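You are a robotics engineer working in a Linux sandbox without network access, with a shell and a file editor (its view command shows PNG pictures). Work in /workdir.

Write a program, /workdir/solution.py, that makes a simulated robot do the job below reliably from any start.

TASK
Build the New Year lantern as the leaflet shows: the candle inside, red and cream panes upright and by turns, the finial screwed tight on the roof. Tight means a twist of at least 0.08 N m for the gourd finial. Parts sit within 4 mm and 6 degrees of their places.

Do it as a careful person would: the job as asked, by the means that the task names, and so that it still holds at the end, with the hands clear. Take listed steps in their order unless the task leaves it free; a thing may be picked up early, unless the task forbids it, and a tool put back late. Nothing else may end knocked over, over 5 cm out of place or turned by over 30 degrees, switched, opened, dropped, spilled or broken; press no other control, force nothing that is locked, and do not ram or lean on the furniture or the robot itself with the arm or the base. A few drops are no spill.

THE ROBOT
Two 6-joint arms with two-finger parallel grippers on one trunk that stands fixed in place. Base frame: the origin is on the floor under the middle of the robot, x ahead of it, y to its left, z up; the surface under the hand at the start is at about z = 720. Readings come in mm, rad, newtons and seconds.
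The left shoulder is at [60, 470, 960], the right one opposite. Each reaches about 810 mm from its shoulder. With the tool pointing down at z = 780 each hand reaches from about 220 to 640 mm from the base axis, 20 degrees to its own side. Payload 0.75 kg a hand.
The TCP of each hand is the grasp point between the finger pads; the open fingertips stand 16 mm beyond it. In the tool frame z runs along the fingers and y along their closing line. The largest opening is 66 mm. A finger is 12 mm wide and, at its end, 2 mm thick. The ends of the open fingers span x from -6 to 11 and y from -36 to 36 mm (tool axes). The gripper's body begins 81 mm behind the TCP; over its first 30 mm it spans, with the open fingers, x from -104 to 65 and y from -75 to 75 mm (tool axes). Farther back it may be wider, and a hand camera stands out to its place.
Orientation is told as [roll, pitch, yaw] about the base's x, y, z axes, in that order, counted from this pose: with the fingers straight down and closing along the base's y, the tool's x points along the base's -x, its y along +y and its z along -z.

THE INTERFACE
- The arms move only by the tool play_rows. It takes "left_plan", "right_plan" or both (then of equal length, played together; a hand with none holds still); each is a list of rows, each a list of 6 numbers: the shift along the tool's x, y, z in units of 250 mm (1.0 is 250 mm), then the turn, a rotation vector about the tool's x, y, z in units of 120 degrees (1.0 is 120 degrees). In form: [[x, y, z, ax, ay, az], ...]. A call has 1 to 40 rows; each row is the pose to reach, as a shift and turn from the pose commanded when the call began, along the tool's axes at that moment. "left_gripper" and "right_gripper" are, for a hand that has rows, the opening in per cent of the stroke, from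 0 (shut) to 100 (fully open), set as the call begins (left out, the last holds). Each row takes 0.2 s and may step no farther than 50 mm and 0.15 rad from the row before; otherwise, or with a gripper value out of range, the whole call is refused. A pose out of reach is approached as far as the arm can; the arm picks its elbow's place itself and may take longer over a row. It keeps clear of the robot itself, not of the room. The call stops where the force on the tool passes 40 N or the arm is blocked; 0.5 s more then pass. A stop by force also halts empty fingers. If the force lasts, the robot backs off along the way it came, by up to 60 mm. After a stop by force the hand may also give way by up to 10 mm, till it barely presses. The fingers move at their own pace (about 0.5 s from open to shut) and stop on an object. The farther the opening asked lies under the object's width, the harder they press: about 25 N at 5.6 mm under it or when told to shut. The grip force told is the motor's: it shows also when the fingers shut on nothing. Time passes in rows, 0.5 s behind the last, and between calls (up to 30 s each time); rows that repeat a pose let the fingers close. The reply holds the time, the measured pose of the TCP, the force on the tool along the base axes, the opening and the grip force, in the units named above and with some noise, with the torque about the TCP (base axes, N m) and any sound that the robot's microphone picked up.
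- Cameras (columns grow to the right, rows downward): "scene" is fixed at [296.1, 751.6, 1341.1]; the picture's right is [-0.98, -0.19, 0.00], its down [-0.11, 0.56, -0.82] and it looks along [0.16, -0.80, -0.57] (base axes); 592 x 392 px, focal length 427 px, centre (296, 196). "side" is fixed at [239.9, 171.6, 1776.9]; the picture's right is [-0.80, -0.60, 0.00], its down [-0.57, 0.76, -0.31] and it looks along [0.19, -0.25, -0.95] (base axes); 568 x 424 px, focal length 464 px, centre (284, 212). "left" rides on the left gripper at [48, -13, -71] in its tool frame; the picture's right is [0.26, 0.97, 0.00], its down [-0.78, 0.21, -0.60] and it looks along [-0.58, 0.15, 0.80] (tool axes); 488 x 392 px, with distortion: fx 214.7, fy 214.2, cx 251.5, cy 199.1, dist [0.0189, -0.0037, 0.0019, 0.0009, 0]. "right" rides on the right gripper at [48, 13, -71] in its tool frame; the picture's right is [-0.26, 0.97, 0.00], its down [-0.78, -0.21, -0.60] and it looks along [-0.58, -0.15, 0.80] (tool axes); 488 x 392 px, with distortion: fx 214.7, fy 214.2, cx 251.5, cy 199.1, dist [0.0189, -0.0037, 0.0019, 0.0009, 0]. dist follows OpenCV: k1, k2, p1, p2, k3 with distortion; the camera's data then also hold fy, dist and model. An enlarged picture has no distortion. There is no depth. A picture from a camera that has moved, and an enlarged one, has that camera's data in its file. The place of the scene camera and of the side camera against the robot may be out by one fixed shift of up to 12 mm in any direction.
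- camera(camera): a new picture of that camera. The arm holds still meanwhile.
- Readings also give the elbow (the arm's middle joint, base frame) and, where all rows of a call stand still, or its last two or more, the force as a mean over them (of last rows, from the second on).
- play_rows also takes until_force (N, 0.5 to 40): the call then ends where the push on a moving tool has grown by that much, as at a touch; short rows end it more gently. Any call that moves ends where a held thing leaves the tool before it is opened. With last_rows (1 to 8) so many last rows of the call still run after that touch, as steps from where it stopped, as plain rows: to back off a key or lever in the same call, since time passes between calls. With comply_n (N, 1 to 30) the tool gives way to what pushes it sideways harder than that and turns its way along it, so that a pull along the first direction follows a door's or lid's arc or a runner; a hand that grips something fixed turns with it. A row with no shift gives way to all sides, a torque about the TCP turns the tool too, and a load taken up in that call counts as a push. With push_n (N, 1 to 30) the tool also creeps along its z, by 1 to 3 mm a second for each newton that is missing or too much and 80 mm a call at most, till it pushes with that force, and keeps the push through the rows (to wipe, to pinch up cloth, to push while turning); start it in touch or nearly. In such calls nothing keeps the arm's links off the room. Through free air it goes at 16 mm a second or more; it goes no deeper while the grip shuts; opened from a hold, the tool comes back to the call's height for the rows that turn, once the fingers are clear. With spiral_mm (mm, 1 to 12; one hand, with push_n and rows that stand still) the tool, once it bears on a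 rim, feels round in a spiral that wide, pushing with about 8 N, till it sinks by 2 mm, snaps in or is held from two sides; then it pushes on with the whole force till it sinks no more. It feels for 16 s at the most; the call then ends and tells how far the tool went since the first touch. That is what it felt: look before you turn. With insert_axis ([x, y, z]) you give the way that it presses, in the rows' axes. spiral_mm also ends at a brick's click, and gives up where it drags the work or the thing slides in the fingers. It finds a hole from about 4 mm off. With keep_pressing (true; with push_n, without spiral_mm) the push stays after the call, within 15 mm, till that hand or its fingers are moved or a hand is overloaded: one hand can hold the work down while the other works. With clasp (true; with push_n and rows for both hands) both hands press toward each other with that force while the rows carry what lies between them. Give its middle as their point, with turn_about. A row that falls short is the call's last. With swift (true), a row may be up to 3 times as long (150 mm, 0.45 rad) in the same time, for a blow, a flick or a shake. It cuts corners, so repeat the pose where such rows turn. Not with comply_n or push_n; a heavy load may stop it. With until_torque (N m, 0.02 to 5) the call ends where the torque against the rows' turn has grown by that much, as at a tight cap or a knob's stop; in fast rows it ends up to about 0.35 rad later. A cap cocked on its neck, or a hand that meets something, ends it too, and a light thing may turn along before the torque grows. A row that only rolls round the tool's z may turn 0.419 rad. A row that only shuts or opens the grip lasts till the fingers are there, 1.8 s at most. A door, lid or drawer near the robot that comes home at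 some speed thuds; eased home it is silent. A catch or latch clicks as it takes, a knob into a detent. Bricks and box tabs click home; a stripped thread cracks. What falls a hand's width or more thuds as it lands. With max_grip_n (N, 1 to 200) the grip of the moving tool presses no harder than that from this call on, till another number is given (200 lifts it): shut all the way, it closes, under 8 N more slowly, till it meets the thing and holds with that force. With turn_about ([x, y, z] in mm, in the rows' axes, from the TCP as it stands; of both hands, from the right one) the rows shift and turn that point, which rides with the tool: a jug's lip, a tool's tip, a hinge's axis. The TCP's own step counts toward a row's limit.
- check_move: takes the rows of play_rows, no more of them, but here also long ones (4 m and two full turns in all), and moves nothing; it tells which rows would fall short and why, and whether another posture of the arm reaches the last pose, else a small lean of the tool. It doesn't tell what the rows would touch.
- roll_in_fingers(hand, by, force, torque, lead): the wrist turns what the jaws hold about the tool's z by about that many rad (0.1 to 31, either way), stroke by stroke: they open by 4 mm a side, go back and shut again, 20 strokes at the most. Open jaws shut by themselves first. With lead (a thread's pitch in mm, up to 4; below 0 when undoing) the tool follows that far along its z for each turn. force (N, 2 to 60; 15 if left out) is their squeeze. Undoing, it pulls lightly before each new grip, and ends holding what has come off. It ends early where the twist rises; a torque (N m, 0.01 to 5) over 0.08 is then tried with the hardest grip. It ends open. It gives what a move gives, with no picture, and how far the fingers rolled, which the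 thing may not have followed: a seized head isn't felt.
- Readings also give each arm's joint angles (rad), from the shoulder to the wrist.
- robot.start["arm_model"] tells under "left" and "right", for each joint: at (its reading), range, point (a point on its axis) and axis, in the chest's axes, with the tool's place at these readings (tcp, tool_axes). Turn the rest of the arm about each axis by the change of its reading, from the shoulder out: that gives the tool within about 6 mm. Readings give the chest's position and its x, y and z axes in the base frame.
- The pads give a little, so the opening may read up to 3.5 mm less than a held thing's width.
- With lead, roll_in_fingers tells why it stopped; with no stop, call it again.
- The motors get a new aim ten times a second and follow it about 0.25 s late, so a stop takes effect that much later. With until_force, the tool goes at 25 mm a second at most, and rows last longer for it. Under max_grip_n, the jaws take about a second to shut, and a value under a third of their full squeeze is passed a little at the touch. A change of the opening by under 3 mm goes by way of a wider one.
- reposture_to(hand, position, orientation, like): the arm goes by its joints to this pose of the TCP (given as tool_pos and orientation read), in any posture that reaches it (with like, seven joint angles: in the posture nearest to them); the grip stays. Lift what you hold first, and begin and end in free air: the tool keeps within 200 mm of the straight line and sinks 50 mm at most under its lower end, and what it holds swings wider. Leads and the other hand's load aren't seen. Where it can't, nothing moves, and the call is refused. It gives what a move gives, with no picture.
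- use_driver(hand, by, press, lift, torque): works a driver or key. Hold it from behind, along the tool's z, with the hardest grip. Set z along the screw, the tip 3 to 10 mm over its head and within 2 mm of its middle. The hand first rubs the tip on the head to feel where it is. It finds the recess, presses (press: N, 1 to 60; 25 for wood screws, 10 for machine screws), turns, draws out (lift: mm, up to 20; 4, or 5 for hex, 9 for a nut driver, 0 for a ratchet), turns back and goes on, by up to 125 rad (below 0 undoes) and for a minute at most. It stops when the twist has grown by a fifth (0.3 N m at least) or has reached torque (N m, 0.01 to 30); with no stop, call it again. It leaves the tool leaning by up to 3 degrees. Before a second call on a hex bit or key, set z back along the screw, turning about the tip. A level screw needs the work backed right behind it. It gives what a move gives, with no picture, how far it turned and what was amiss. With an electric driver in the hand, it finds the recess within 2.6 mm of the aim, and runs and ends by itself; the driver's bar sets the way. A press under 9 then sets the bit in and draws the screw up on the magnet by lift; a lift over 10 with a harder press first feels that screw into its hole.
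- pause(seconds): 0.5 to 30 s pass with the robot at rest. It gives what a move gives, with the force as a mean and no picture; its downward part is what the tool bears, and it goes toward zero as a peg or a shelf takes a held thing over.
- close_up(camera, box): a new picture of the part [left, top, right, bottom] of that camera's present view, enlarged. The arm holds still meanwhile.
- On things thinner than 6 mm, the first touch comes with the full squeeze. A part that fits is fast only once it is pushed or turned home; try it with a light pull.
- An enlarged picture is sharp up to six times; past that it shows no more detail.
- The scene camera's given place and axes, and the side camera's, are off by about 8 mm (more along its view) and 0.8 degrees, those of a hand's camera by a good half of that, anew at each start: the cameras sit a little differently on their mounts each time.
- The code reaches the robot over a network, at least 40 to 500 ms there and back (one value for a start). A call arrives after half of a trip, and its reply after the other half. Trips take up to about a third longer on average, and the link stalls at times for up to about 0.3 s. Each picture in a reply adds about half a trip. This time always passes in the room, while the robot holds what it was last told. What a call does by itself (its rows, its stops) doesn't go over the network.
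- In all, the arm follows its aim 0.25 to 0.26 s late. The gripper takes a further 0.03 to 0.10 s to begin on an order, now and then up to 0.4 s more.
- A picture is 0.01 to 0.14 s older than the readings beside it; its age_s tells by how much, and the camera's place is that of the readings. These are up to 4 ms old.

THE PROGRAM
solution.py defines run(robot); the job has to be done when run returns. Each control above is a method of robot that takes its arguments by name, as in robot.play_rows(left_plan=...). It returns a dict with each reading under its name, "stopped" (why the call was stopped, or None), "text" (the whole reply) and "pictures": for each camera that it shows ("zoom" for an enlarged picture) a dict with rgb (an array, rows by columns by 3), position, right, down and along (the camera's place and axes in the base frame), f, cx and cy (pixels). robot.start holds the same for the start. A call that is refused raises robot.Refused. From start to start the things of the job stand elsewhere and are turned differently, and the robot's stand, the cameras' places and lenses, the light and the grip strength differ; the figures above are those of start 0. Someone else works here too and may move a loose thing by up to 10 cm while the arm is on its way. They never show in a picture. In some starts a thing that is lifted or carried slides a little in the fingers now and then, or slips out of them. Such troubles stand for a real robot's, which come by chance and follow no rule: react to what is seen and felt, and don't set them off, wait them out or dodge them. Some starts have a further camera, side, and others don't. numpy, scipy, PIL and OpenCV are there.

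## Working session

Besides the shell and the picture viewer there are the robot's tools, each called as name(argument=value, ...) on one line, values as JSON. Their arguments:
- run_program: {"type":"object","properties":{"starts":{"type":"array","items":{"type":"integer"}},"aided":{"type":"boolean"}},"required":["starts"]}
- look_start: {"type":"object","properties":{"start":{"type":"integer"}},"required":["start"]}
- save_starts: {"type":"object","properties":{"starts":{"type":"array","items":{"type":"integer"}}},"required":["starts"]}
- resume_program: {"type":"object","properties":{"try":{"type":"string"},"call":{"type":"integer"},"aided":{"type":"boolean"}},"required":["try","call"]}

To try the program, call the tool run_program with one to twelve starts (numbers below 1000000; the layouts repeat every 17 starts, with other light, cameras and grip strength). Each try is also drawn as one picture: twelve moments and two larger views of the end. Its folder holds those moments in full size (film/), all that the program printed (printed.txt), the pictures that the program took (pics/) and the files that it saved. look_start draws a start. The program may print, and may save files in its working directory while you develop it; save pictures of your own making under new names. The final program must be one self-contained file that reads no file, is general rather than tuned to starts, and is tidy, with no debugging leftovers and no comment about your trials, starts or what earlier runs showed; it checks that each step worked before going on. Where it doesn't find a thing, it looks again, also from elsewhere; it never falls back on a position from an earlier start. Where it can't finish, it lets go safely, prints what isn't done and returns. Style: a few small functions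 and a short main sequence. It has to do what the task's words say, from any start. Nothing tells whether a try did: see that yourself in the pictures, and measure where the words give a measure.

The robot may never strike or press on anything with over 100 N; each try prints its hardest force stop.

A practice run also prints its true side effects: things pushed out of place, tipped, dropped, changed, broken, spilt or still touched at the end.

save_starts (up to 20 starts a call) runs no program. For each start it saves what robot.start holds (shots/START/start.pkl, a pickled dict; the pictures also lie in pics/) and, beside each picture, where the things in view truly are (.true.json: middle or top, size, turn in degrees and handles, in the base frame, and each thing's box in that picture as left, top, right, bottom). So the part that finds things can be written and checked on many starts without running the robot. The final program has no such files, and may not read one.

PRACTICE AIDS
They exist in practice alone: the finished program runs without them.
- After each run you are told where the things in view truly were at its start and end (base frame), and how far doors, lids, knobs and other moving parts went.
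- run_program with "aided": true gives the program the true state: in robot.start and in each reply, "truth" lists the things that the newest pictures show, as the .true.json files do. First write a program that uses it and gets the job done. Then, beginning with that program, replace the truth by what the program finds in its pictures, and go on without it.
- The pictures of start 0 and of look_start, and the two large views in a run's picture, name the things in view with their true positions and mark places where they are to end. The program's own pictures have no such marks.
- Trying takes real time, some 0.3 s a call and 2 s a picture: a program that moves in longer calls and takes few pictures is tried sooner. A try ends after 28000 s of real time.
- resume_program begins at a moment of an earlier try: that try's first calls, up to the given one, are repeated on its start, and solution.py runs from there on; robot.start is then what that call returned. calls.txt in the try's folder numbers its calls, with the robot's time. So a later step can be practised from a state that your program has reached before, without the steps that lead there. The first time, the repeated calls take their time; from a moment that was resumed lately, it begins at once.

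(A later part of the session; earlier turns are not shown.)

```bash
cd /workdir; cat src/f_look.py; cat dev/hooks.py dev/x_main.py dev/build.py
```

```text
# ---------------------------------------------------------------- the things of the job

def grasp(point, tilt, yaw=0.0):
    """The tool's pose in a thing's axes, with the pads at this point; angles in degrees."""
    return pose(point) @ turned(yaw * DEG) @ turned(np.pi - tilt * DEG, Y) @ pose(-PAD)


# turns: how many turns about its axis look alike; skin: points that show its tint; floor: how high over
# the table it waits; askew: by how many degrees it may lean there; rack: what hides its foot there.
Kind = namedtuple('Kind', 'name shape turns tint skin floor askew rack width opening grasps')
ROUND = 24
RACK = solid_shape(block([-10, 10], [-28, 28], [-5, 15.5]))
BASE = Kind('base', base_shape(), 6, 'red', circle(38, 19, 12), 0, 0.2, None, 13.8, 28,
            [grasp((5, y, 30), tilt) for y in (-SLOT, SLOT) for tilt in (25, 35)])
CANDLE = Kind('candle', candle_shape(), ROUND, 'pale', lathe([(10, 25), (10, 45)], 4), 5, 0.4, None, 38, 58,
              [grasp((0, 0, 40), tilt) for tilt in (20, 30)])
POST = Kind('post', post_shape(), ROUND, 'red', block([0], [0], range(40, 130, 15)), 6, 0.6, RACK, 11, 25,
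            [grasp((0, 0, 113), tilt) for tilt in (25, 30)])
RED = Kind('red pane', pane_shape(True), 2, 'red', block([0], [-17, 17], [75, 90, 105]), 5, 2.5, RACK, 5, 22,
           [grasp((0, 0, 106), tilt, 90) for tilt in (0, 12, -12, 25, -25)])
CREAM = RED._replace(name='cream pane', shape=pane_shape(False), tint='pale')
CROWN = Kind('crown', crown_shape(), 6, 'red', circle(63, 9, 12), 13, 4, None, 11.8, 28,
             [grasp((4, y, 10), tilt) for y in (-SLOT, SLOT) for tilt in (22, 30)])
ROOF = Kind('roof', roof_shape(), 6, 'red', circle(40, 28, 12), 5, 1, None, 23.4, 40,
            [grasp((0, 0, 63), tilt, yaw) for tilt in (5, 15, 22) for yaw in (0, 20, 40)])
FINIAL = Kind('finial', finial_shape(), ROUND, 'gold', lathe([(5, 6), (5, 16)], 4), 3, 0.5, None, 24.6, 42,
              [grasp((0, 0, 11), tilt) for tilt in (30, 38, 44, 49)])
# depth: how deep a kind's seat is; slack: from how far off it finds it; rise: from how high it comes down.
Way = namedtuple('Way', 'depth slack rise')
WAY_IN = {'candle': Way(7, 1.6, 22), 'post': Way(17, 1.8, 32), 'red pane': Way(18, 1.6, 156), 'cream pane': Way(18, 1.6, 156),
          'crown': Way(17, 2.5, 32), 'roof': Way(9, 2.0, 24), 'finial': Way(4, 1.2, 19)}
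FROM_ABOVE = [grasp((-PAD[0], 0, 10), 0)]   # the finial on the axis about which the wrist rolls


class Thing(Frame):
    def __init__(self, known, kind):
        super().__init__(known, None, pose(), doubt(0, 0))
        self.kind, self.shape, self.found, self.rack = kind, kind.shape, False, None

    def expect(self, T, shift, turn):
        """Sets it standing about there."""
        askew = self.kind.askew
        self.put(None, T, doubt([shift, shift, 1.0 if self.kind is BASE else 3.0], [askew, askew, turn]))

    def alike(self):
        return [turned(k * 2 * np.pi / self.kind.turns) for k in range(self.kind.turns)]


def model_noise(shape, T):
    """How far a fit may be off for the model's own errors: most along the line of sight."""
    middle, size = shape.ball
    sight = inv(T)[:3, 3] - middle
    A = adjoint(pose(middle)) * doubt(0.12, 8 / size)
    depth = np.r_[sight * 0.22 / size, 0, 0, 0]
    return A @ A.T + np.outer(depth, depth)


class Scene:
    """The arms and the things, and what the hand cameras tell of them."""
    GOOD = 0.45

    def __init__(self, robot):
        self.robot, self.known = robot, Filter()
        self.left, self.right = self.arms = [Arm(robot, self.known, side) for side in ('left', 'right')]
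        kinds = [BASE, CANDLE] + 6 * [POST] + 3 * [RED] + 3 * [CREAM] + [CROWN, ROOF, FINIAL]
        self.things = [Thing(self.known, kind) for kind in kinds]

    def all(self, *kinds):
        return [thing for thing in self.things if thing.kind.name in [kind.name for kind in kinds]]

    def other(self, arm):
        return self.right if arm is self.left else self.left

    def blockers(self, arm, thing=None):
        """What may hide a thing from this arm's camera, in the camera's axes."""
        eye, other = inv(arm.camera.pose), self.other(arm)
        bodies = [(arm.shape(case=False), arm.pose, 0.8), (other.shape(), other.pose, 2.0)]
        bodies += [(t.shape, t.pose, 0.3) for t in self.things if t.found and t is not thing]
        bodies += [(thing.rack, thing.pose, 0.0)] if thing and thing.rack else []
        return [(shape, eye @ T, grow) for shape, T, grow in bodies]

    def zoom(self, arm, *things):
        """An enlarged picture of where the things are expected; None if that is out of view."""
        corners, full = [], np.array([488, 392])
        for thing in things:
            T, _, spread = self.known.relate(arm.camera, thing)
            points = apply(T, thing.shape.cloud)
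            uv = [251, 199] + 216 * points[:, :2] / np.maximum(points[:, 2:], 1)
            uv = uv[((uv > 0) & (uv < full)).all(1)]
            stray = np.sqrt(np.trace(spread[:3, :3]) + np.trace(spread[3:, 3:]) * thing.shape.ball[1] ** 2)
            margin = 6 + 216 * stray / np.linalg.norm(points, axis=1).mean()
            corners += [uv.min(0) - margin, uv.max(0) + margin] if len(uv) > 10 else []
        if not corners:
            return None
        low, high = np.clip([np.min(corners, 0), np.max(corners, 0)], 0, full)
        size = full * max(((high - low) / full).max(), 0.2)
        corner = np.clip((low + high - size) / 2, 0, full - size)
        return arm.picture(np.r_[corner, corner + size])

    def measure(self, arm, view, thing, least=GOOD):
        """Fits the thing in a picture and, if that fits well, learns from it. Gives the score."""
        T, _, spread = self.known.relate(arm.camera, thing)
        noise = model_noise(thing.shape, T)
        found, score, info = track(view, thing.shape, T, spread + noise, self.blockers(arm, thing))
        if score >= least:
            self.known.correct(arm.camera, thing, found, info, noise)
        return score

    def look(self, arm, thing, *beside, wide=False):
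        """Lists which are seen, of a thing and those beside it; wide makes room for them in the picture."""
        view = self.zoom(arm, thing, *beside[:wide * len(beside)])
        return [t for t in (*beside, thing) if view and self.measure(arm, view, t) >= self.GOOD]

    def look_at_fingers(self, arm):
        """Finds how the camera sits on the hand."""
        view, noise = arm.picture(), np.diag(doubt(0.2, 0.3) ** 2)
        T, _, spread = self.known.relate(arm.camera, arm.hand)
        found, score, info = track(view, arm.shape(case=False), T, spread + noise, ())
        if score >= self.GOOD:
            self.known.correct(arm.camera, arm.hand, found, info, noise)
        return score >= self.GOOD

    def guesses(self, arm, view, kind):
        """Poses on the table where the picture has a kind's tint and outline, the likeliest first."""
        eye, blockers, best = inv(arm.camera.pose), self.blockers(arm), []
        grid = np.mgrid[190:850:2.5, -560:560:2.5, :1].reshape(3, -1).T + (TABLE + kind.floor) * Z
        grid = grid[view.shows(apply(eye, grid + kind.shape.ball[0])) & (apply(eye, grid)[:, 2] < 600)]
        grid = grid[view.tint(kind.tint, apply(eye, grid[:, None] + kind.skin)).mean(1) > 0.5]
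        yaws = {ROUND: [0], 6: range(0, 60, 5), 2: [0]}[kind.turns]
        patch = (grid[:, :2] // 35) @ [1000, 1]
        for spots in (grid[patch == p] for p in np.unique(patch)):
            scored = []
            for T in (pose(spots.mean(0)) @ turned(yaw * DEG) for yaw in yaws):
                hiding = blockers + ([(kind.rack, eye @ T, 0.0)] if kind.rack else [])
                line = Outline(view, kind.shape, eye @ T, hiding, 1 + len(kind.shape.rows) // 300)
                if line.amount > kind.shape.ball[1] * 2:
                    steps = np.c_[apply(inv(T), spots), 0 * spots]
                    scores = sweep(view, line, eye @ T, steps, 2 if kind.shape.ball[1] > 85 else 1)
                    scored.append((scores.max(), T @ nudge(steps[scores.argmax()])))
            best += sorted(scored, key=lambda guess: -guess[0])[:1]
        return sorted(best, key=lambda guess: -guess[0])

    def confirm(self, arm, thing, T):
        """Looks closely whether the thing stands about there, and takes it in if so."""
        thing.rack = thing.kind.rack
        thing.put(arm.camera, inv(arm.camera.pose) @ T, doubt([4, 4, 2], [thing.kind.askew + 0.4] * 2 + [3]))
        view = self.zoom(arm, thing)
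        if view is None:
            return False
        start, _, spread = self.known.relate(arm.camera, thing)
        start, score, _ = track(view, thing.shape, start, spread, self.blockers(arm, thing))
        if score < self.GOOD or view.tint(thing.kind.tint, apply(start, thing.kind.skin)).mean() < 0.5:
            return False
        thing.expect(T, 40, 20 * (thing.kind.turns < ROUND))
        T, _, spread = self.known.relate(arm.camera, thing)
        noise = model_noise(thing.shape, start)
        found, score, info = fit(view, thing.shape, start, T, spread + noise, self.blockers(arm, thing))
        thing.found = score >= self.GOOD + 0.05
        if thing.found:
            self.known.correct(arm.camera, thing, found, info, noise)
        return thing.found

    def taken(self, arm, kind, T):
        """Whether things already found stand there, or in front of it."""
        skin, eye = apply(T, kind.skin), arm.camera.pose[:3, 3]
        hidden = np.zeros(len(skin), bool)
        for t in (t for t in self.things if t.found):
            hidden |= t.shape.hides(apply(inv(t.pose), skin), apply(inv(t.pose), eye), 2.0)
        return hidden.mean() > 0.45

    def search(self, arm, kinds):
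        """Looks for the missing things of these kinds from where the hand is, near ones first."""
        view, eye, misses = arm.picture(), arm.camera.pose[:3, 3], 0
        guesses = [(score - length(T[:3, 3] - eye) / 400, kind, T) for kind in kinds if self.missing(kind)
                   for score, T in self.guesses(arm, view, kind) if score > 0.35]
        for _, kind, T in sorted(guesses, key=lambda guess: -guess[0]):
            if misses < 4 and self.missing(kind) and not self.taken(arm, kind, T):
                misses += not self.confirm(arm, self.missing(kind)[0], T)

    def missing(self, *kinds):
        return [thing for thing in self.all(*kinds) if not thing.found]


# ================================================================ DEV HOOKS
import pickle, time, os, sys
np.set_printoptions(precision=2, suppress=True, linewidth=200)
_LOG = open('log.txt', 'w'); _N = [0, 0]; _TRUTH = {}; _CLOCK = [0]
def _real():
    os.utime('log.txt'); return os.path.getmtime('log.txt') - _T0
_T0 = os.path.getmtime('log.txt')
def log(*a):
    print('[%d %.0f %.0f]' % (_N[0], _CLOCK[0], _real()), *a, file=_LOG, flush=True)
def six(e): return '%s %s' % (e[:3].round(1), (e[3:] / DEG).round(1))
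class Spy:
    def __init__(s, r): s.r = r; s.start = r.start; s.Refused = r.Refused
    def __getattr__(s, k):
        if k in ('r',) or k.startswith('__'): raise AttributeError(k)
        f = getattr(s.r, k)
        def g(**kw):
            out = f(**kw); _N[0] += 1; _CLOCK[0] = out.get('clock', _CLOCK[0])
            if out.get('truth'): _TRUTH['last'] = out['truth']
            if out.get('stopped'): log('STOPPED', k, out['stopped'])
            if k not in ('close_up', 'camera'):
                t = out['text']
                for line in t.split('\n'):
                    if line and 'joints allow' not in line and not line.startswith(('clock', 'left_', 'right_', 'chest', 'truth')): log('   text:', line[:300])
            return out
        return g
def bgr(v): return (255 * (np.clip(v.image[:, :, ::-1], 0, 255) / 255.) ** 0.7).astype(np.uint8)
os.makedirs('ov', exist_ok=True)
_track, _last = track, {}
def track(view, shape, T, spread, blockers):
    out = _track(view, shape, T, spread, blockers)
    _last.update(view=view, shape=shape, T=T, spread=spread, blockers=blockers, out=out)
    return out
def overlay(tag):
    v, out = _last['view'], _last['out']; im = bgr(v)
    line = Outline(v, _last['shape'], out[0], _last['blockers'])
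    for q in line.uv: cv2.circle(im, (int(q[0] * 16), int(q[1] * 16)), 10, (0, 255, 0), -1, cv2.LINE_AA, 4)
    cv2.putText(im, '%d %s %.2f' % (_N[0], tag, out[1]), (4, 385), 0, .55, (0, 0, 0), 3); cv2.putText(im, '%d %s %.2f' % (_N[0], tag, out[1]), (4, 385), 0, .55, (0, 255, 255), 1)
    _N[1] += 1; cv2.imwrite('ov/%04d_%d.jpg' % (_N[0], _N[1]), im, [1, 88])
    with open('fits.pkl', 'ab') as f:
        pickle.dump(dict(n=_N[0], tag=tag, T=_last['T'], spread=_last['spread'], out=out, bl=[(getattr(b[0], 'tag', None), b[1], b[2]) for b in _last['blockers']]), f)
    return line.amount
_gs = gripper_shape
def gripper_shape(o, c=0):
    s = _gs(o, c); s.tag = ('grip', o, c); return s
for _k in BASE, CANDLE, POST, RED, CREAM, CROWN, ROOF, FINIAL: _k.shape.tag = _k.name
RACK.tag = 'rack'
def wrapm(cls, name):
    def deco(f):
        old = getattr(cls, name)
        setattr(cls, name, lambda *a, **k: f(old, *a, **k))
    return deco
def nm(s, t): return '%s%d' % (t.kind.name, s.things.index(t))
@wrapm(Scene, 'measure')
def _(old, s, arm, view, thing, *a, **k):
    sc = old(s, arm, view, thing, *a, **k); am = overlay(arm.side[0] + ' ' + nm(s, thing))
    log('    measure', arm.side[0], nm(s, thing), 'score %.2f amount %d f %d' % (sc, am, view.f), 'moved', six(between(_last['T'], _last['out'][0])), 'sd', six(np.sqrt(np.diag(_last['spread']))))
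    return sc
@wrapm(Scene, 'look_at_fingers')
def _(old, s, arm):
    ok = old(s, arm); overlay('fingers'); log('fingers', arm.side, '%.2f' % _last['out'][1], six(between(arm.mount, arm.camera.T))); return ok
@wrapm(Scene, 'confirm')
def _(old, s, arm, thing, T):
    n = _N[0]; ok = old(s, arm, thing, T)
    if _N[0] > n: overlay('confirm %s %s' % (thing.kind.name, ok)); log('  confirm', thing.kind.name, T[:3, 3], ok, '%.2f' % _last['out'][1], thing.pose[:3, 3] if ok else '')
    return ok
@wrapm(Scene, 'guesses')
def _(old, s, arm, view, kind):
    g = old(s, arm, view, kind); log(' guesses', arm.side, kind.name, len(g), np.array([x[0] for x in g[:8]])); return g
@wrapm(Cell, 'travel')
def _(old, s, arm, B, *a, **k):
    t = time.process_time(); old(s, arm, B, *a, **k); log('  travel', arm.side[0], B[:3, 3].round(), 'err', six(between(B, arm.pose)), 'q', arm.links.read, 'cpu %.1f' % (time.process_time() - t))
def truth(*names):
    for t in _TRUTH.get('last', []):
        if not names or any(n in t['name'] for n in names): log('      TRUE', t['name'], t['centre'], 'yaw', t['yaw'], 'tilt', t['tilt'], t['foot_top_z'])
def report(s):
    for t in s.things:
        if t.found: log('   thing', nm(s, t), apply(t.pose, [0, 0, t.shape.ball[0][2]]).round(1), 'foot %.1f yaw %.1f lean %.1f' % (t.pose[2, 3], heading(t.pose[:, 0]) / DEG, lean(t.pose) / DEG))
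        else: log('   MISSING', nm(s, t))
def dump(s):
    F = s.known.frames; ix = lambda f: None if f is None else F.index(f)
    st = dict(P=s.known.P, start=_START[0], n=_N[0], extra={k: v for k, v in s.__dict__.items() if isinstance(v, (int, float, str, np.ndarray))},
              frames=[dict(errors=f.errors, read=f.read) if isinstance(f, Links) else dict(T=f.T, parent=ix(f.parent)) for f in F],
              things=[(t.found, t.rack is not None) for t in s.things],
              arms=[dict(sag=a.sag, play=a.play, command=a.command, told=a.told, width=a.width, held=ix(a.held), reply={k: v for k, v in a.reply.items() if k != 'pictures'}) for a in s.arms])
    pickle.dump(st, open('state_%d.pkl' % _N[0], 'wb')); log('STATE saved', _N[0])
_START = [None]
def restore(robot, path):
    st = pickle.load(open(path, 'rb')); robot.start = _START[0] = st['start']; s = Job(robot); F = s.known.frames; _N[0] = st['n']
    s.known.P = st['P']; s.__dict__.update(st['extra'])
    for f, d in zip(F, st['frames']):
        f.__dict__.update(d)
        if 'parent' in d: f.parent = None if d['parent'] is None else F[d['parent']]
    for t, (found, rack) in zip(s.things, st['things']): t.found, t.rack = found, t.kind.rack if rack else None
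    for a, d in zip(s.arms, st['arms']):
        a.__dict__.update(d); a.held = None if d['held'] is None else F[d['held']]
    return s
def fresh(robot):
    st = dict(robot.start); st['pictures'] = {k: dict(v, rgb=v['rgb'][:8, :8]) for k, v in st['pictures'].items()}; _START[0] = st
    return Job(robot)
@wrapm(Hands, 'steer')
def _(old, s, arm, host, target, watch, *a, **k):
    moving = arm.held or arm.hand
    def w():
        m0 = between(host.pose @ target, moving.pose); ok = bool(watch()); log('   steer', arm.side[0], nm(s, host), ok, 'before', six(m0), 'after', six(between(host.pose @ target, moving.pose))); return ok
    r = old(s, arm, host, target, w, *a, **k); log('  steered', r); return r
@wrapm(Arm, 'grip')
def _(old, a, o, **k):
    T = a.pose; r = old(a, o, **k); log('  grip', a.side[0], o, 'width', a.width, 'force', a.reply[a.side + '_finger_force'], 'moved', six(between(T, a.pose))); return r
@wrapm(Hands, 'lift')
def _(old, s, arm, thing, G, h):
    r = old(s, arm, thing, G, h); log('  lifted', nm(s, thing), r, 'pad in thing', apply(inv(thing.T), PAD), 'lean %.1f' % (lean(thing.pose) / DEG)); return r
@wrapm(Hands, 'lower')
def _(old, s, arm, host, seat, depth):
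    r = old(s, arm, host, seat, depth); log('  pressed', r, six(between(host.pose @ seat, arm.held.pose)), 'force', arm.reply[arm.side + '_ft_force']); return r
@wrapm(Hands, 'plan_grasp')
def _(old, s, arm, t, *a):
    r = old(s, arm, t, *a); log('  plan', arm.side[0], nm(s, t), 'cost %.2f' % r[0], 'tilt %.0f' % (180 - lean(r[1]) / DEG), 'q', arm.joints(t.pose @ r[1])); return r
@wrapm(Job, 'fit_in')
def _(old, s, arm, thing, host, seat, *a, **k):
    log('FIT', nm(s, thing)); r = old(s, arm, thing, host, seat, *a, **k)
    log('FITTED', nm(s, thing), 'at', apply(thing.pose, [0, 0, thing.shape.ball[0][2]]), 'in host', thing.T[:3, 3], 'off %.1f' % length((thing.T - seat)[:2, 3]), 'lean %.1f' % (lean(thing.T) / DEG))
    near(apply(thing.pose, thing.shape.ball[0])); truth('base'); dump(s); return r
def near(p):
    t = min(_TRUTH.get('last', []), key=lambda t: length(p - t['centre']), default=None)
    if t: log('      TRUE', t['name'], t['centre'], 'yaw', t['yaw'], 'tilt', t['tilt'], t['foot_top_z'])
def steps(job, names):
    import traceback
    try:
        for name in names:
            log('STEP', name); getattr(job, name)(); dump(job)
    except Exception as e:
        log('FAILED', traceback.format_exc()); print('FAILED', name, repr(e))
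    report(job)
@wrapm(Arm, 'follow')
def _(old, a, path, *ar, **k):
    d = dict(side=a.side, n=_N[0], q0=a.links.read.copy(), path=np.array([a.links.reading(q) for q in path]), sag=a.sag.copy(), play=a.play.copy(), free=k.get('free', True), held=a.held and a.held.kind.name, c0=inverse(inv(a.shoulder) @ a.command))
    r = old(a, path, *ar, **k); d.update(q1=a.links.read.copy(), stopped=r)
    with open('moves.pkl', 'ab') as f: pickle.dump(d, f)
    if len(path) < 12: log('     move', a.side[0], len(path), 'by', ((d['path'][-1] - d['q0']) * 1e3).round(), 'miss', ((d['q1'] - d['path'][-1]) * 1e3).round(1))
    return r
@wrapm(Hands, 'recover')
def _(old, s, arm, thing):
    log('SLIPPED', nm(s, thing), 'believed', thing.pose[:3, 3], 'width', arm.width); print('SLIPPED', nm(s, thing), _N[0]); dump(s); return old(s, arm, thing)
@wrapm(Scene, 'search')
def _(old, s, arm, kinds):
    dump(s); return old(s, arm, kinds)
@wrapm(Hands, 'leave')
def _(old, s, arm, thing, host, seat):
    log('  release at', six(between(host.pose @ seat, thing.pose))); r = old(s, arm, thing, host, seat)
    log('  left', r, six(between(seat, thing.T)), 'middle', apply(inv(seat) @ thing.T, thing.shape.ball[0][2] * Z) - thing.shape.ball[0][2] * Z); return r
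@wrapm(Arm, 'roll')
def _(old, a, angle, *ar, **k):
    q = a.links.read[5]; old(a, angle, *ar, **k); r = a.reply
    log('    roll %.2f q6 %.3f -> %.3f lag %.1f' % (angle, q, a.links.read[5], 1e3 * wrap(inverse(inv(a.shoulder) @ a.command)[5] - a.links.read[5])), 'torque', r['right_wrist_torque'], 'force', r['right_ft_force'], 'w', a.width, 'grip', r['right_finger_force'])
@wrapm(Job, 'finial_height')
def _(old, s, arm):
    z = old(s, arm); log('FINIAL on roof', s.finial.T[:3, 3], 'lean %.1f' % (lean(s.finial.T) / DEG), 'hand', apply(inv(s.roof.pose), arm.pose[:3, 3]), 'roof', six(between(pose(9 * Z), s.roof.T)), 'base yaw %.1f' % (heading(s.base.pose[:, 0]) / DEG)); truth('base', 'roof'); return z
ALL = ['get_ready', 'draw_base_near', 'put_candle', 'put_posts', 'put_panes', 'put_crown', 'put_roof', 'fetch_finial', 'put_finial', 'withdraw']

def overtighten(self):
    arm = self.right
    self.travel(arm, self.roof.pose @ raised(turned(heading((inv(self.roof.pose) @ arm.pose)[:3, 1]) - np.pi / 2) @ FROM_ABOVE[0], 110), 36)
    self.finial_height(arm); self.wind_back(arm); self.finial_height(arm); self.wind_back(arm); log('IDLE', arm.twist(5)); arm.grip(0)
    for i in range(14):
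        log('OVER', arm.twist(4)); self.look(self.left, self.roof); truth('base', 'roof')
    self.finial_height(arm); self.let_go(arm, self.finial)
Job.overtighten = overtighten
def run(robot):
    n = int(os.getcwd().split('start')[-1].split('/')[0]) if 'start' in os.getcwd() else int(robot.start['left_tool_pos'][0])
    steps(fresh(Spy(robot)), ALL[:-1] + ['overtighten'] * (n % 3 == 0) + ALL[-1:])
"""build.py [extra dev files...] -> solution.py (src/*.py in order, then extras)"""
import sys,glob
parts=sorted(glob.glob('/workdir/src/*.py'))+sys.argv[1:]
open('/workdir/solution.py','w').write(''.join(open(p).read() for p in parts))
```

```bash
cd /workdir; ls runs/019_start8; grep -n "FIT\|STEP\|FAILED\|STOPPED\|SLIPPED\|text:" runs/019_start8/log.txt | head -60; tail -120 runs/019_start8/log.txt | cut -c1-220
```

```text
calls.txt
film
film.png
fits.pkl
log.txt
moves.pkl
ov
pics
printed.txt
solution.py
state_115.pkl
state_136.pkl
state_15.pkl
state_162.pkl
state_186.pkl
state_189.pkl
state_192.pkl
state_195.pkl
state_201.pkl
state_203.pkl
state_205.pkl
state_210.pkl
state_215.pkl
state_221.pkl
state_225.pkl
state_23.pkl
state_231.pkl
state_233.pkl
state_238.pkl
state_243.pkl
state_248.pkl
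state_254.pkl
state_259.pkl
state_265.pkl
state_267.pkl
state_273.pkl
state_278.pkl
state_283.pkl
state_289.pkl
state_292.pkl
state_298.pkl
state_300.pkl
state_305.pkl
state_311.pkl
state_316.pkl
state_322.pkl
state_325.pkl
state_33.pkl
state_331.pkl
state_333.pkl
state_42.pkl
state_47.pkl
state_50.pkl
state_54.pkl
state_67.pkl
state_7.pkl
state_92.pkl
1:[0 0 0] STEP get_ready
67:[54 78 180] STEP draw_base_near
85:[67 111 246] STEP put_candle
87:[68 116 251] FIT candle1
131:[92 151 330] FITTED candle1 at [278.33 -62.01 777.51] in host [ 0.23 -0.15 21.36] off 0.3 lean 0.2
136:[92 151 330] STEP put_posts
137:[92 151 330] FIT post7
180:[115 182 398] FITTED post7 at [ 312.11 -122.09  813.51] in host [ 35.14 -60.53  21.74] off 0.2 lean 0.1
184:[115 182 398] FIT post5
222:[136 218 487] FITTED post5 at [ 242.   -120.51  813.6 ] in host [-35.11 -60.42  21.72] off 0.2 lean 0.0
226:[136 218 487] FIT post4
273:[162 254 575] FITTED post4 at [347.89 -61.48 813.72] in host [69.94 -0.15 21.78] off 0.2 lean 0.1
277:[162 254 575] FIT post3
321:[186 290 663] FITTED post3 at [207.56 -59.73 813.7 ] in host [-70.17  -0.34  21.79] off 0.4 lean 0.2
325:[186 290 663] FIT post6
541:[336 434 1022] FAILED Traceback (most recent call last):
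543:    log('STEP', name); getattr(job, name)(); dump(job)
558:    log('FIT', nm(s, thing)); r = old(s, arm, thing, host, seat, *a, **k)
[282 385 898]     measure l post6 score 0.28 amount 155 f 587 moved [-1.1 -0.4  1.5] [ 0.1 -0.1  0. ] sd [1.9 1.5 2. ] [0.4 0.5 0.2]
[283 389 903]   travel l [317. 341. 977.] err [-0.3 -0.1  0.1] [-0.1  0.1 -0. ] q [-0.46 -0.27  2.16 -0.02  0.83 -0.08] cpu 0.0
[283 389 903] STATE saved 283
[284 389 905]  guesses left post 19 [0.82 0.48 0.44 0.41 0.39 0.37 0.36 0.26]
[285 389 907]   confirm post [430.  452.5 726. ] False 0.40 
[286 389 909]   confirm post [415. 445. 726.] False 0.27 
[287 389 911]   confirm post [485.  282.5 726. ] False 0.20 
[288 389 912]   confirm post [490. 280. 726.] False 0.21 
[289 392 916]      move l 4 by [   0.    5. -142.   -6.  134.    8.] miss [-0.7  0.9  0.   0.8  2.4 -1.7]
[289 392 916]   travel l [ 329.  336. 1017.] err [ 0.6 -0.1  0.3] [-0.   0.2 -0. ] q [-0.46 -0.26  2.02 -0.02  0.97 -0.07] cpu 0.0
[289 392 916] STATE saved 289
[290 392 917]  guesses left post 16 [0.78 0.46 0.34 0.29 0.28 0.25 0.22 0.21]
[291 392 919]   confirm post [432.5 452.5 726. ] False 0.32 
[292 395 922]      move l 5 by [-149.  135. -108.   -3.  -30.    8.] miss [-2.1 -1.4 -0.4 -2.1  1.7  2.7]
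[292 395 922]   travel l [ 337.  274. 1017.] err [ 0.1 -1.  -0.6] [0.1 0.  0.2] q [-0.61 -0.12  1.91 -0.03  0.94 -0.06] cpu 0.0
[292 395 922] STATE saved 292
[293 395 924]  guesses left post 22 [0.67 0.61 0.46 0.43 0.39 0.34 0.3  0.22]
[294 395 926]   confirm post [342.5 -35.  726. ] False 0.42 
[295 395 927]   confirm post [335.   0. 726.] False 0.37 
[296 395 929]   confirm post [297.5  12.5 726. ] False 0.35 
[297 395 931]   confirm post [302.5 -30.  726. ] False 0.28 
[298 400 934]      move l 9 by [ 377. -249.  185.    4.   62.  -12.] miss [-0.3  2.7 -0.3  2.9 -1.3 -0.1]
[298 400 934]   travel l [ 321.  407. 1017.] err [-0.2  0.4  0.6] [-0.1  0.1  0.1] q [-0.23 -0.37  2.1  -0.02  1.   -0.07] cpu 0.0
[298 400 934] STATE saved 298
[299 400 936]  guesses left post 5 [0.8  0.25 0.25 0.25 0.18]
[300 404 943]   travel l [311. 275. 977.] err [ 0.2 -0.7  0.1] [0.2 0.2 0.1] q [-0.86 -0.05  1.99  0.38  1.02 -1.19] cpu 0.0
[300 404 943] STATE saved 300
[301 404 945]  guesses left post 14 [0.55 0.47 0.46 0.33 0.32 0.31 0.31 0.27]
[302 404 947]   confirm post [475.  302.5 726. ] False 0.36 
[303 404 949]   confirm post [452.5 300.  726. ] False 0.60 
[304 404 951]   confirm post [490. 305. 726.] False 0.31 
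[305 407 953]      move l 4 by [  16.   -5. -135.  -28.  120.   79.] miss [ 3.6 -3.8  4.6 -4.7 -1.6 10.3]
[305 407 953]   travel l [ 322.  269. 1017.] err [0.7 1.3 0.3] [0.1 0.2 0.3] q [-0.85 -0.06  1.86  0.35  1.14 -1.1 ] cpu 0.0
[305 407 953] STATE saved 305
[306 407 955]  guesses left post 12 [0.49 0.49 0.48 0.36 0.28 0.27 0.27 0.27]
[307 407 957]   confirm post [447.5 297.5 726. ] False 0.52 
[308 407 959]   confirm post [487.5 305.  726. ] False 0.32 
[309 407 961]   confirm post [490.  307.5 726. ] False 0.31 
[310 407 963]   confirm post [517.5 315.  726. ] False 0.29 
[311 411 966]      move l 4 by [-108.  121. -120.   -6.  -19.   41.] miss [ 3.2 -1.2  1.7 -4.7  3.2  5.4]
[311 411 966]   travel l [ 320.  209. 1017.] err [0.7 1.4 0.3] [-0.1  0.3  0. ] q [-0.95  0.06  1.74  0.33  1.13 -1.05] cpu 0.0
[311 411 966] STATE saved 311
[312 411 968]  guesses left post 16 [0.67 0.54 0.47 0.43 0.4  0.37 0.35 0.22]
[313 411 969]   confirm post [440. 295. 726.] True 0.55 [437.85 295.64 726.85]
[313 411 969]   plan l post6 cost 0.31 tilt 25 q [-0.54  0.41  1.91  0.51  0.5  -0.95]
[314 415 973]      move l 10 by [ 426.  247.  100.   -4. -439.  233.] miss [-1.5  0.3  3.9 -0.1 -0.2  2.9]
[314 415 973]   travel l [438. 293. 906.] err [1.8 0.1 0.6] [-0.1  0.2  0.3] q [-0.53  0.31  1.84  0.33  0.69 -0.82] cpu 0.0
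[315 415 974]     measure l post6 score 0.28 amount 155 f 571 moved [-0.6  0.2  1.2] [ 0.2 -0.2 -0. ] sd [1.9 1.5 2. ] [0.4 0.5 0.2]
[316 419 979]   travel l [316. 341. 977.] err [-0.7 -0.1 -1.7] [ 0.1 -0.3 -0.2] q [-0.46 -0.27  2.16 -0.02  0.84 -0.08] cpu 0.0
[316 419 979] STATE saved 316
[317 419 980]  guesses left post 17 [0.81 0.51 0.43 0.39 0.38 0.38 0.22 0.22]
[318 419 981]   confirm post [430.  452.5 726. ] False 0.39 
[319 419 983]   confirm post [412.5 445.  726. ] False 0.29 
[320 419 985]   confirm post [485. 280. 726.] False 0.23 
[321 419 987]   confirm post [487.5 277.5 726. ] False 0.23 
[322 422 990]      move l 4 by [   1.   16. -144.   -3.  132.    9.] miss [-0.  -2.6 -0.7  0.7  4.3 -1.1]
[322 422 990]   travel l [ 329.  336. 1017.] err [ 0.4  0.2 -0.9] [-0.   0.1 -0. ] q [-0.46 -0.26  2.02 -0.02  0.97 -0.07] cpu 0.0
[322 422 990] STATE saved 322
[323 422 992]  guesses left post 15 [0.76 0.44 0.35 0.33 0.27 0.25 0.21 0.2 ]
[324 422 994]   confirm post [430.  452.5 726. ] False 0.31 
[325 425 998]      move l 5 by [-151.  139. -108.   -2.  -32.    7.] miss [ 0.1 -2.9  2.1 -3.1 -1.4  5.3]
[325 425 998]   travel l [ 337.  274. 1017.] err [ 0.3 -0.4 -0.5] [ 0.1 -0.1  0.2] q [-0.61 -0.13  1.91 -0.03  0.94 -0.06] cpu 0.0
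[325 425 998] STATE saved 325
[326 425 999]  guesses left post 23 [0.66 0.63 0.49 0.43 0.39 0.33 0.33 0.21]
[327 425 1001]   confirm post [342.5 -35.  726. ] False 0.42 
[328 425 1003]   confirm post [335.   0. 726.] False 0.35 
[329 425 1005]   confirm post [297.5  12.5 726. ] False 0.37 
[330 425 1006]   confirm post [302.5 -22.5 726. ] False 0.27 
[331 430 1011]      move l 9 by [ 375. -247.  183.    5.   65.  -15.] miss [ 2.7 -0.4 -0.1 -3.4 -0.8  8.6]
[331 430 1011]   travel l [ 321.  407. 1017.] err [-0.2  0.1 -0.1] [ 0.1 -0.1  0.2] q [-0.23 -0.37  2.1  -0.03  1.01 -0.06] cpu 0.0
[331 430 1011] STATE saved 331
[332 430 1012]  guesses left post 6 [0.78 0.28 0.26 0.23 0.21 0.18]
[333 434 1017]   travel l [310. 274. 977.] err [1.3 0.1 0.6] [-0.   0.3 -0. ] q [-0.87 -0.06  2.    0.38  1.02 -1.19] cpu 0.0
[333 434 1017] STATE saved 333
[334 434 1018]  guesses left post 13 [0.55 0.5  0.44 0.34 0.33 0.28 0.24 0.23]
[335 434 1020]   confirm post [472.5 302.5 726. ] False 0.40 
[336 434 1022]   confirm post [447.5 297.5 726. ] True 0.62 [438.73 300.28 726.47]
[336 434 1022] FAILED Traceback (most recent call last):
  File "solution.py", line 1524, in steps
    log('STEP', name); getattr(job, name)(); dump(job)
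                       ~~~~~~~~~~~~~~~~~~^^
  File "solution.py", line 1315, in put_posts
    self.fill(self.left, POST, [turned(k * SIXTH) @ pose((SOCKET, 0, 21)) for k in range(6)])
    ~~~~~~~~~^^^^^^^^^^^^^^^^^^^^^^^^^^^^^^^^^^^^^^^^^^^^^^^^^^^^^^^^^^^^^^^^^^^^^^^^^^^^^^^^
  File "solution.py", line 1308, in fill
    self.persist(self.fit_in, arm, part, self.base, seat)
    ~~~~~~~~~~~~^^^^^^^^^^^^^^^^^^^^^^^^^^^^^^^^^^^^^^^^^
  File "solution.py", line 1074, in persist
    if attempt(arm, thing, *details):
       ~~~~~~~^^^^^^^^^^^^^^^^^^^^^^
  File "solution.py", line 1444, in <lambda>
    setattr(cls, name, lambda *a, **k: f(old, *a, **k))
                                       ~^^^^^^^^^^^^^^
  File "solution.py", line 1514, in _
    log('FIT', nm(s, thing)); r = old(s, arm, thing, host, seat, *a, **k)
                                  ~~~^^^^^^^^^^^^^^^^^^^^^^^^^^^^^^^^^^^^
  File "solution.py", line 1298, in fit_in
    self.take(arm, thing, [host.pose @ seat], WAY_IN[thing.kind.name].rise)
    ~~~~~~~~~^^^^^^^^^^^^^^^^^^^^^^^^^^^^^^^^^^^^^^^^^^^^^^^^^^^^^^^^^^^^^^
  File "solution.py", line 1134, in take
    raise Trouble('the %s could not be taken' % kind.name)
<run_path>.Trouble: the post could not be taken

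[336 434 1022]    thing base0 [277.9 -60.8 745.8] foot 720.0 yaw -0.8 lean 0.1
[336 434 1022]    thing candle1 [278.2 -60.8 777.8] foot 741.3 yaw 29.2 lean 0.2
[336 434 1022]    thing post2 [450.9 462.3 800.3] foot 728.3 yaw -0.0 lean 0.5
[336 434 1022]    thing post3 [207.6 -59.7 813.7] foot 741.7 yaw -0.7 lean 0.3
[336 434 1022]    thing post4 [347.9 -61.6 813.9] foot 741.9 yaw -105.7 lean 0.2
[336 434 1022]    thing post5 [ 241.9 -120.5  813.8] foot 741.8 yaw -120.9 lean 0.1
[336 434 1022]    thing post6 [439.2 296.8 798.4] foot 726.5 yaw 0.0 lean 2.8
[336 434 1022]    thing post7 [ 312.1 -121.7  813.8] foot 741.8 yaw -75.8 lean 0.1
[336 434 1022]    thing red pane8 [ 444.3 -265.8  787.8] foot 725.9 yaw -0.4 lean 2.5
[336 434 1022]    thing red pane9 [ 444.1 -184.5  788.1] foot 726.1 yaw -0.4 lean 2.5
[336 434 1022]    thing red pane10 [ 497.7 -347.4  787.3] foot 725.3 yaw -0.1 lean 2.0
[336 434 1022]    thing cream pane11 [ 444.9 -347.4  787.9] foot 725.9 yaw -0.0 lean 2.8
[336 434 1022]    thing cream pane12 [ 497.5 -265.8  787.3] foot 725.3 yaw -0.5 lean 2.1
[336 434 1022]    thing cream pane13 [ 495.8 -266.7  784. ] foot 722.0 yaw -1.2 lean 1.4
[336 434 1022]    thing crown14 [608.  393.7 741.3] foot 732.3 yaw 30.0 lean 0.3
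[336 434 1022]    thing roof15 [ 606.9 -321.7  765.6] foot 725.1 yaw 33.3 lean 0.2
[336 434 1022]    MISSING finial16
```

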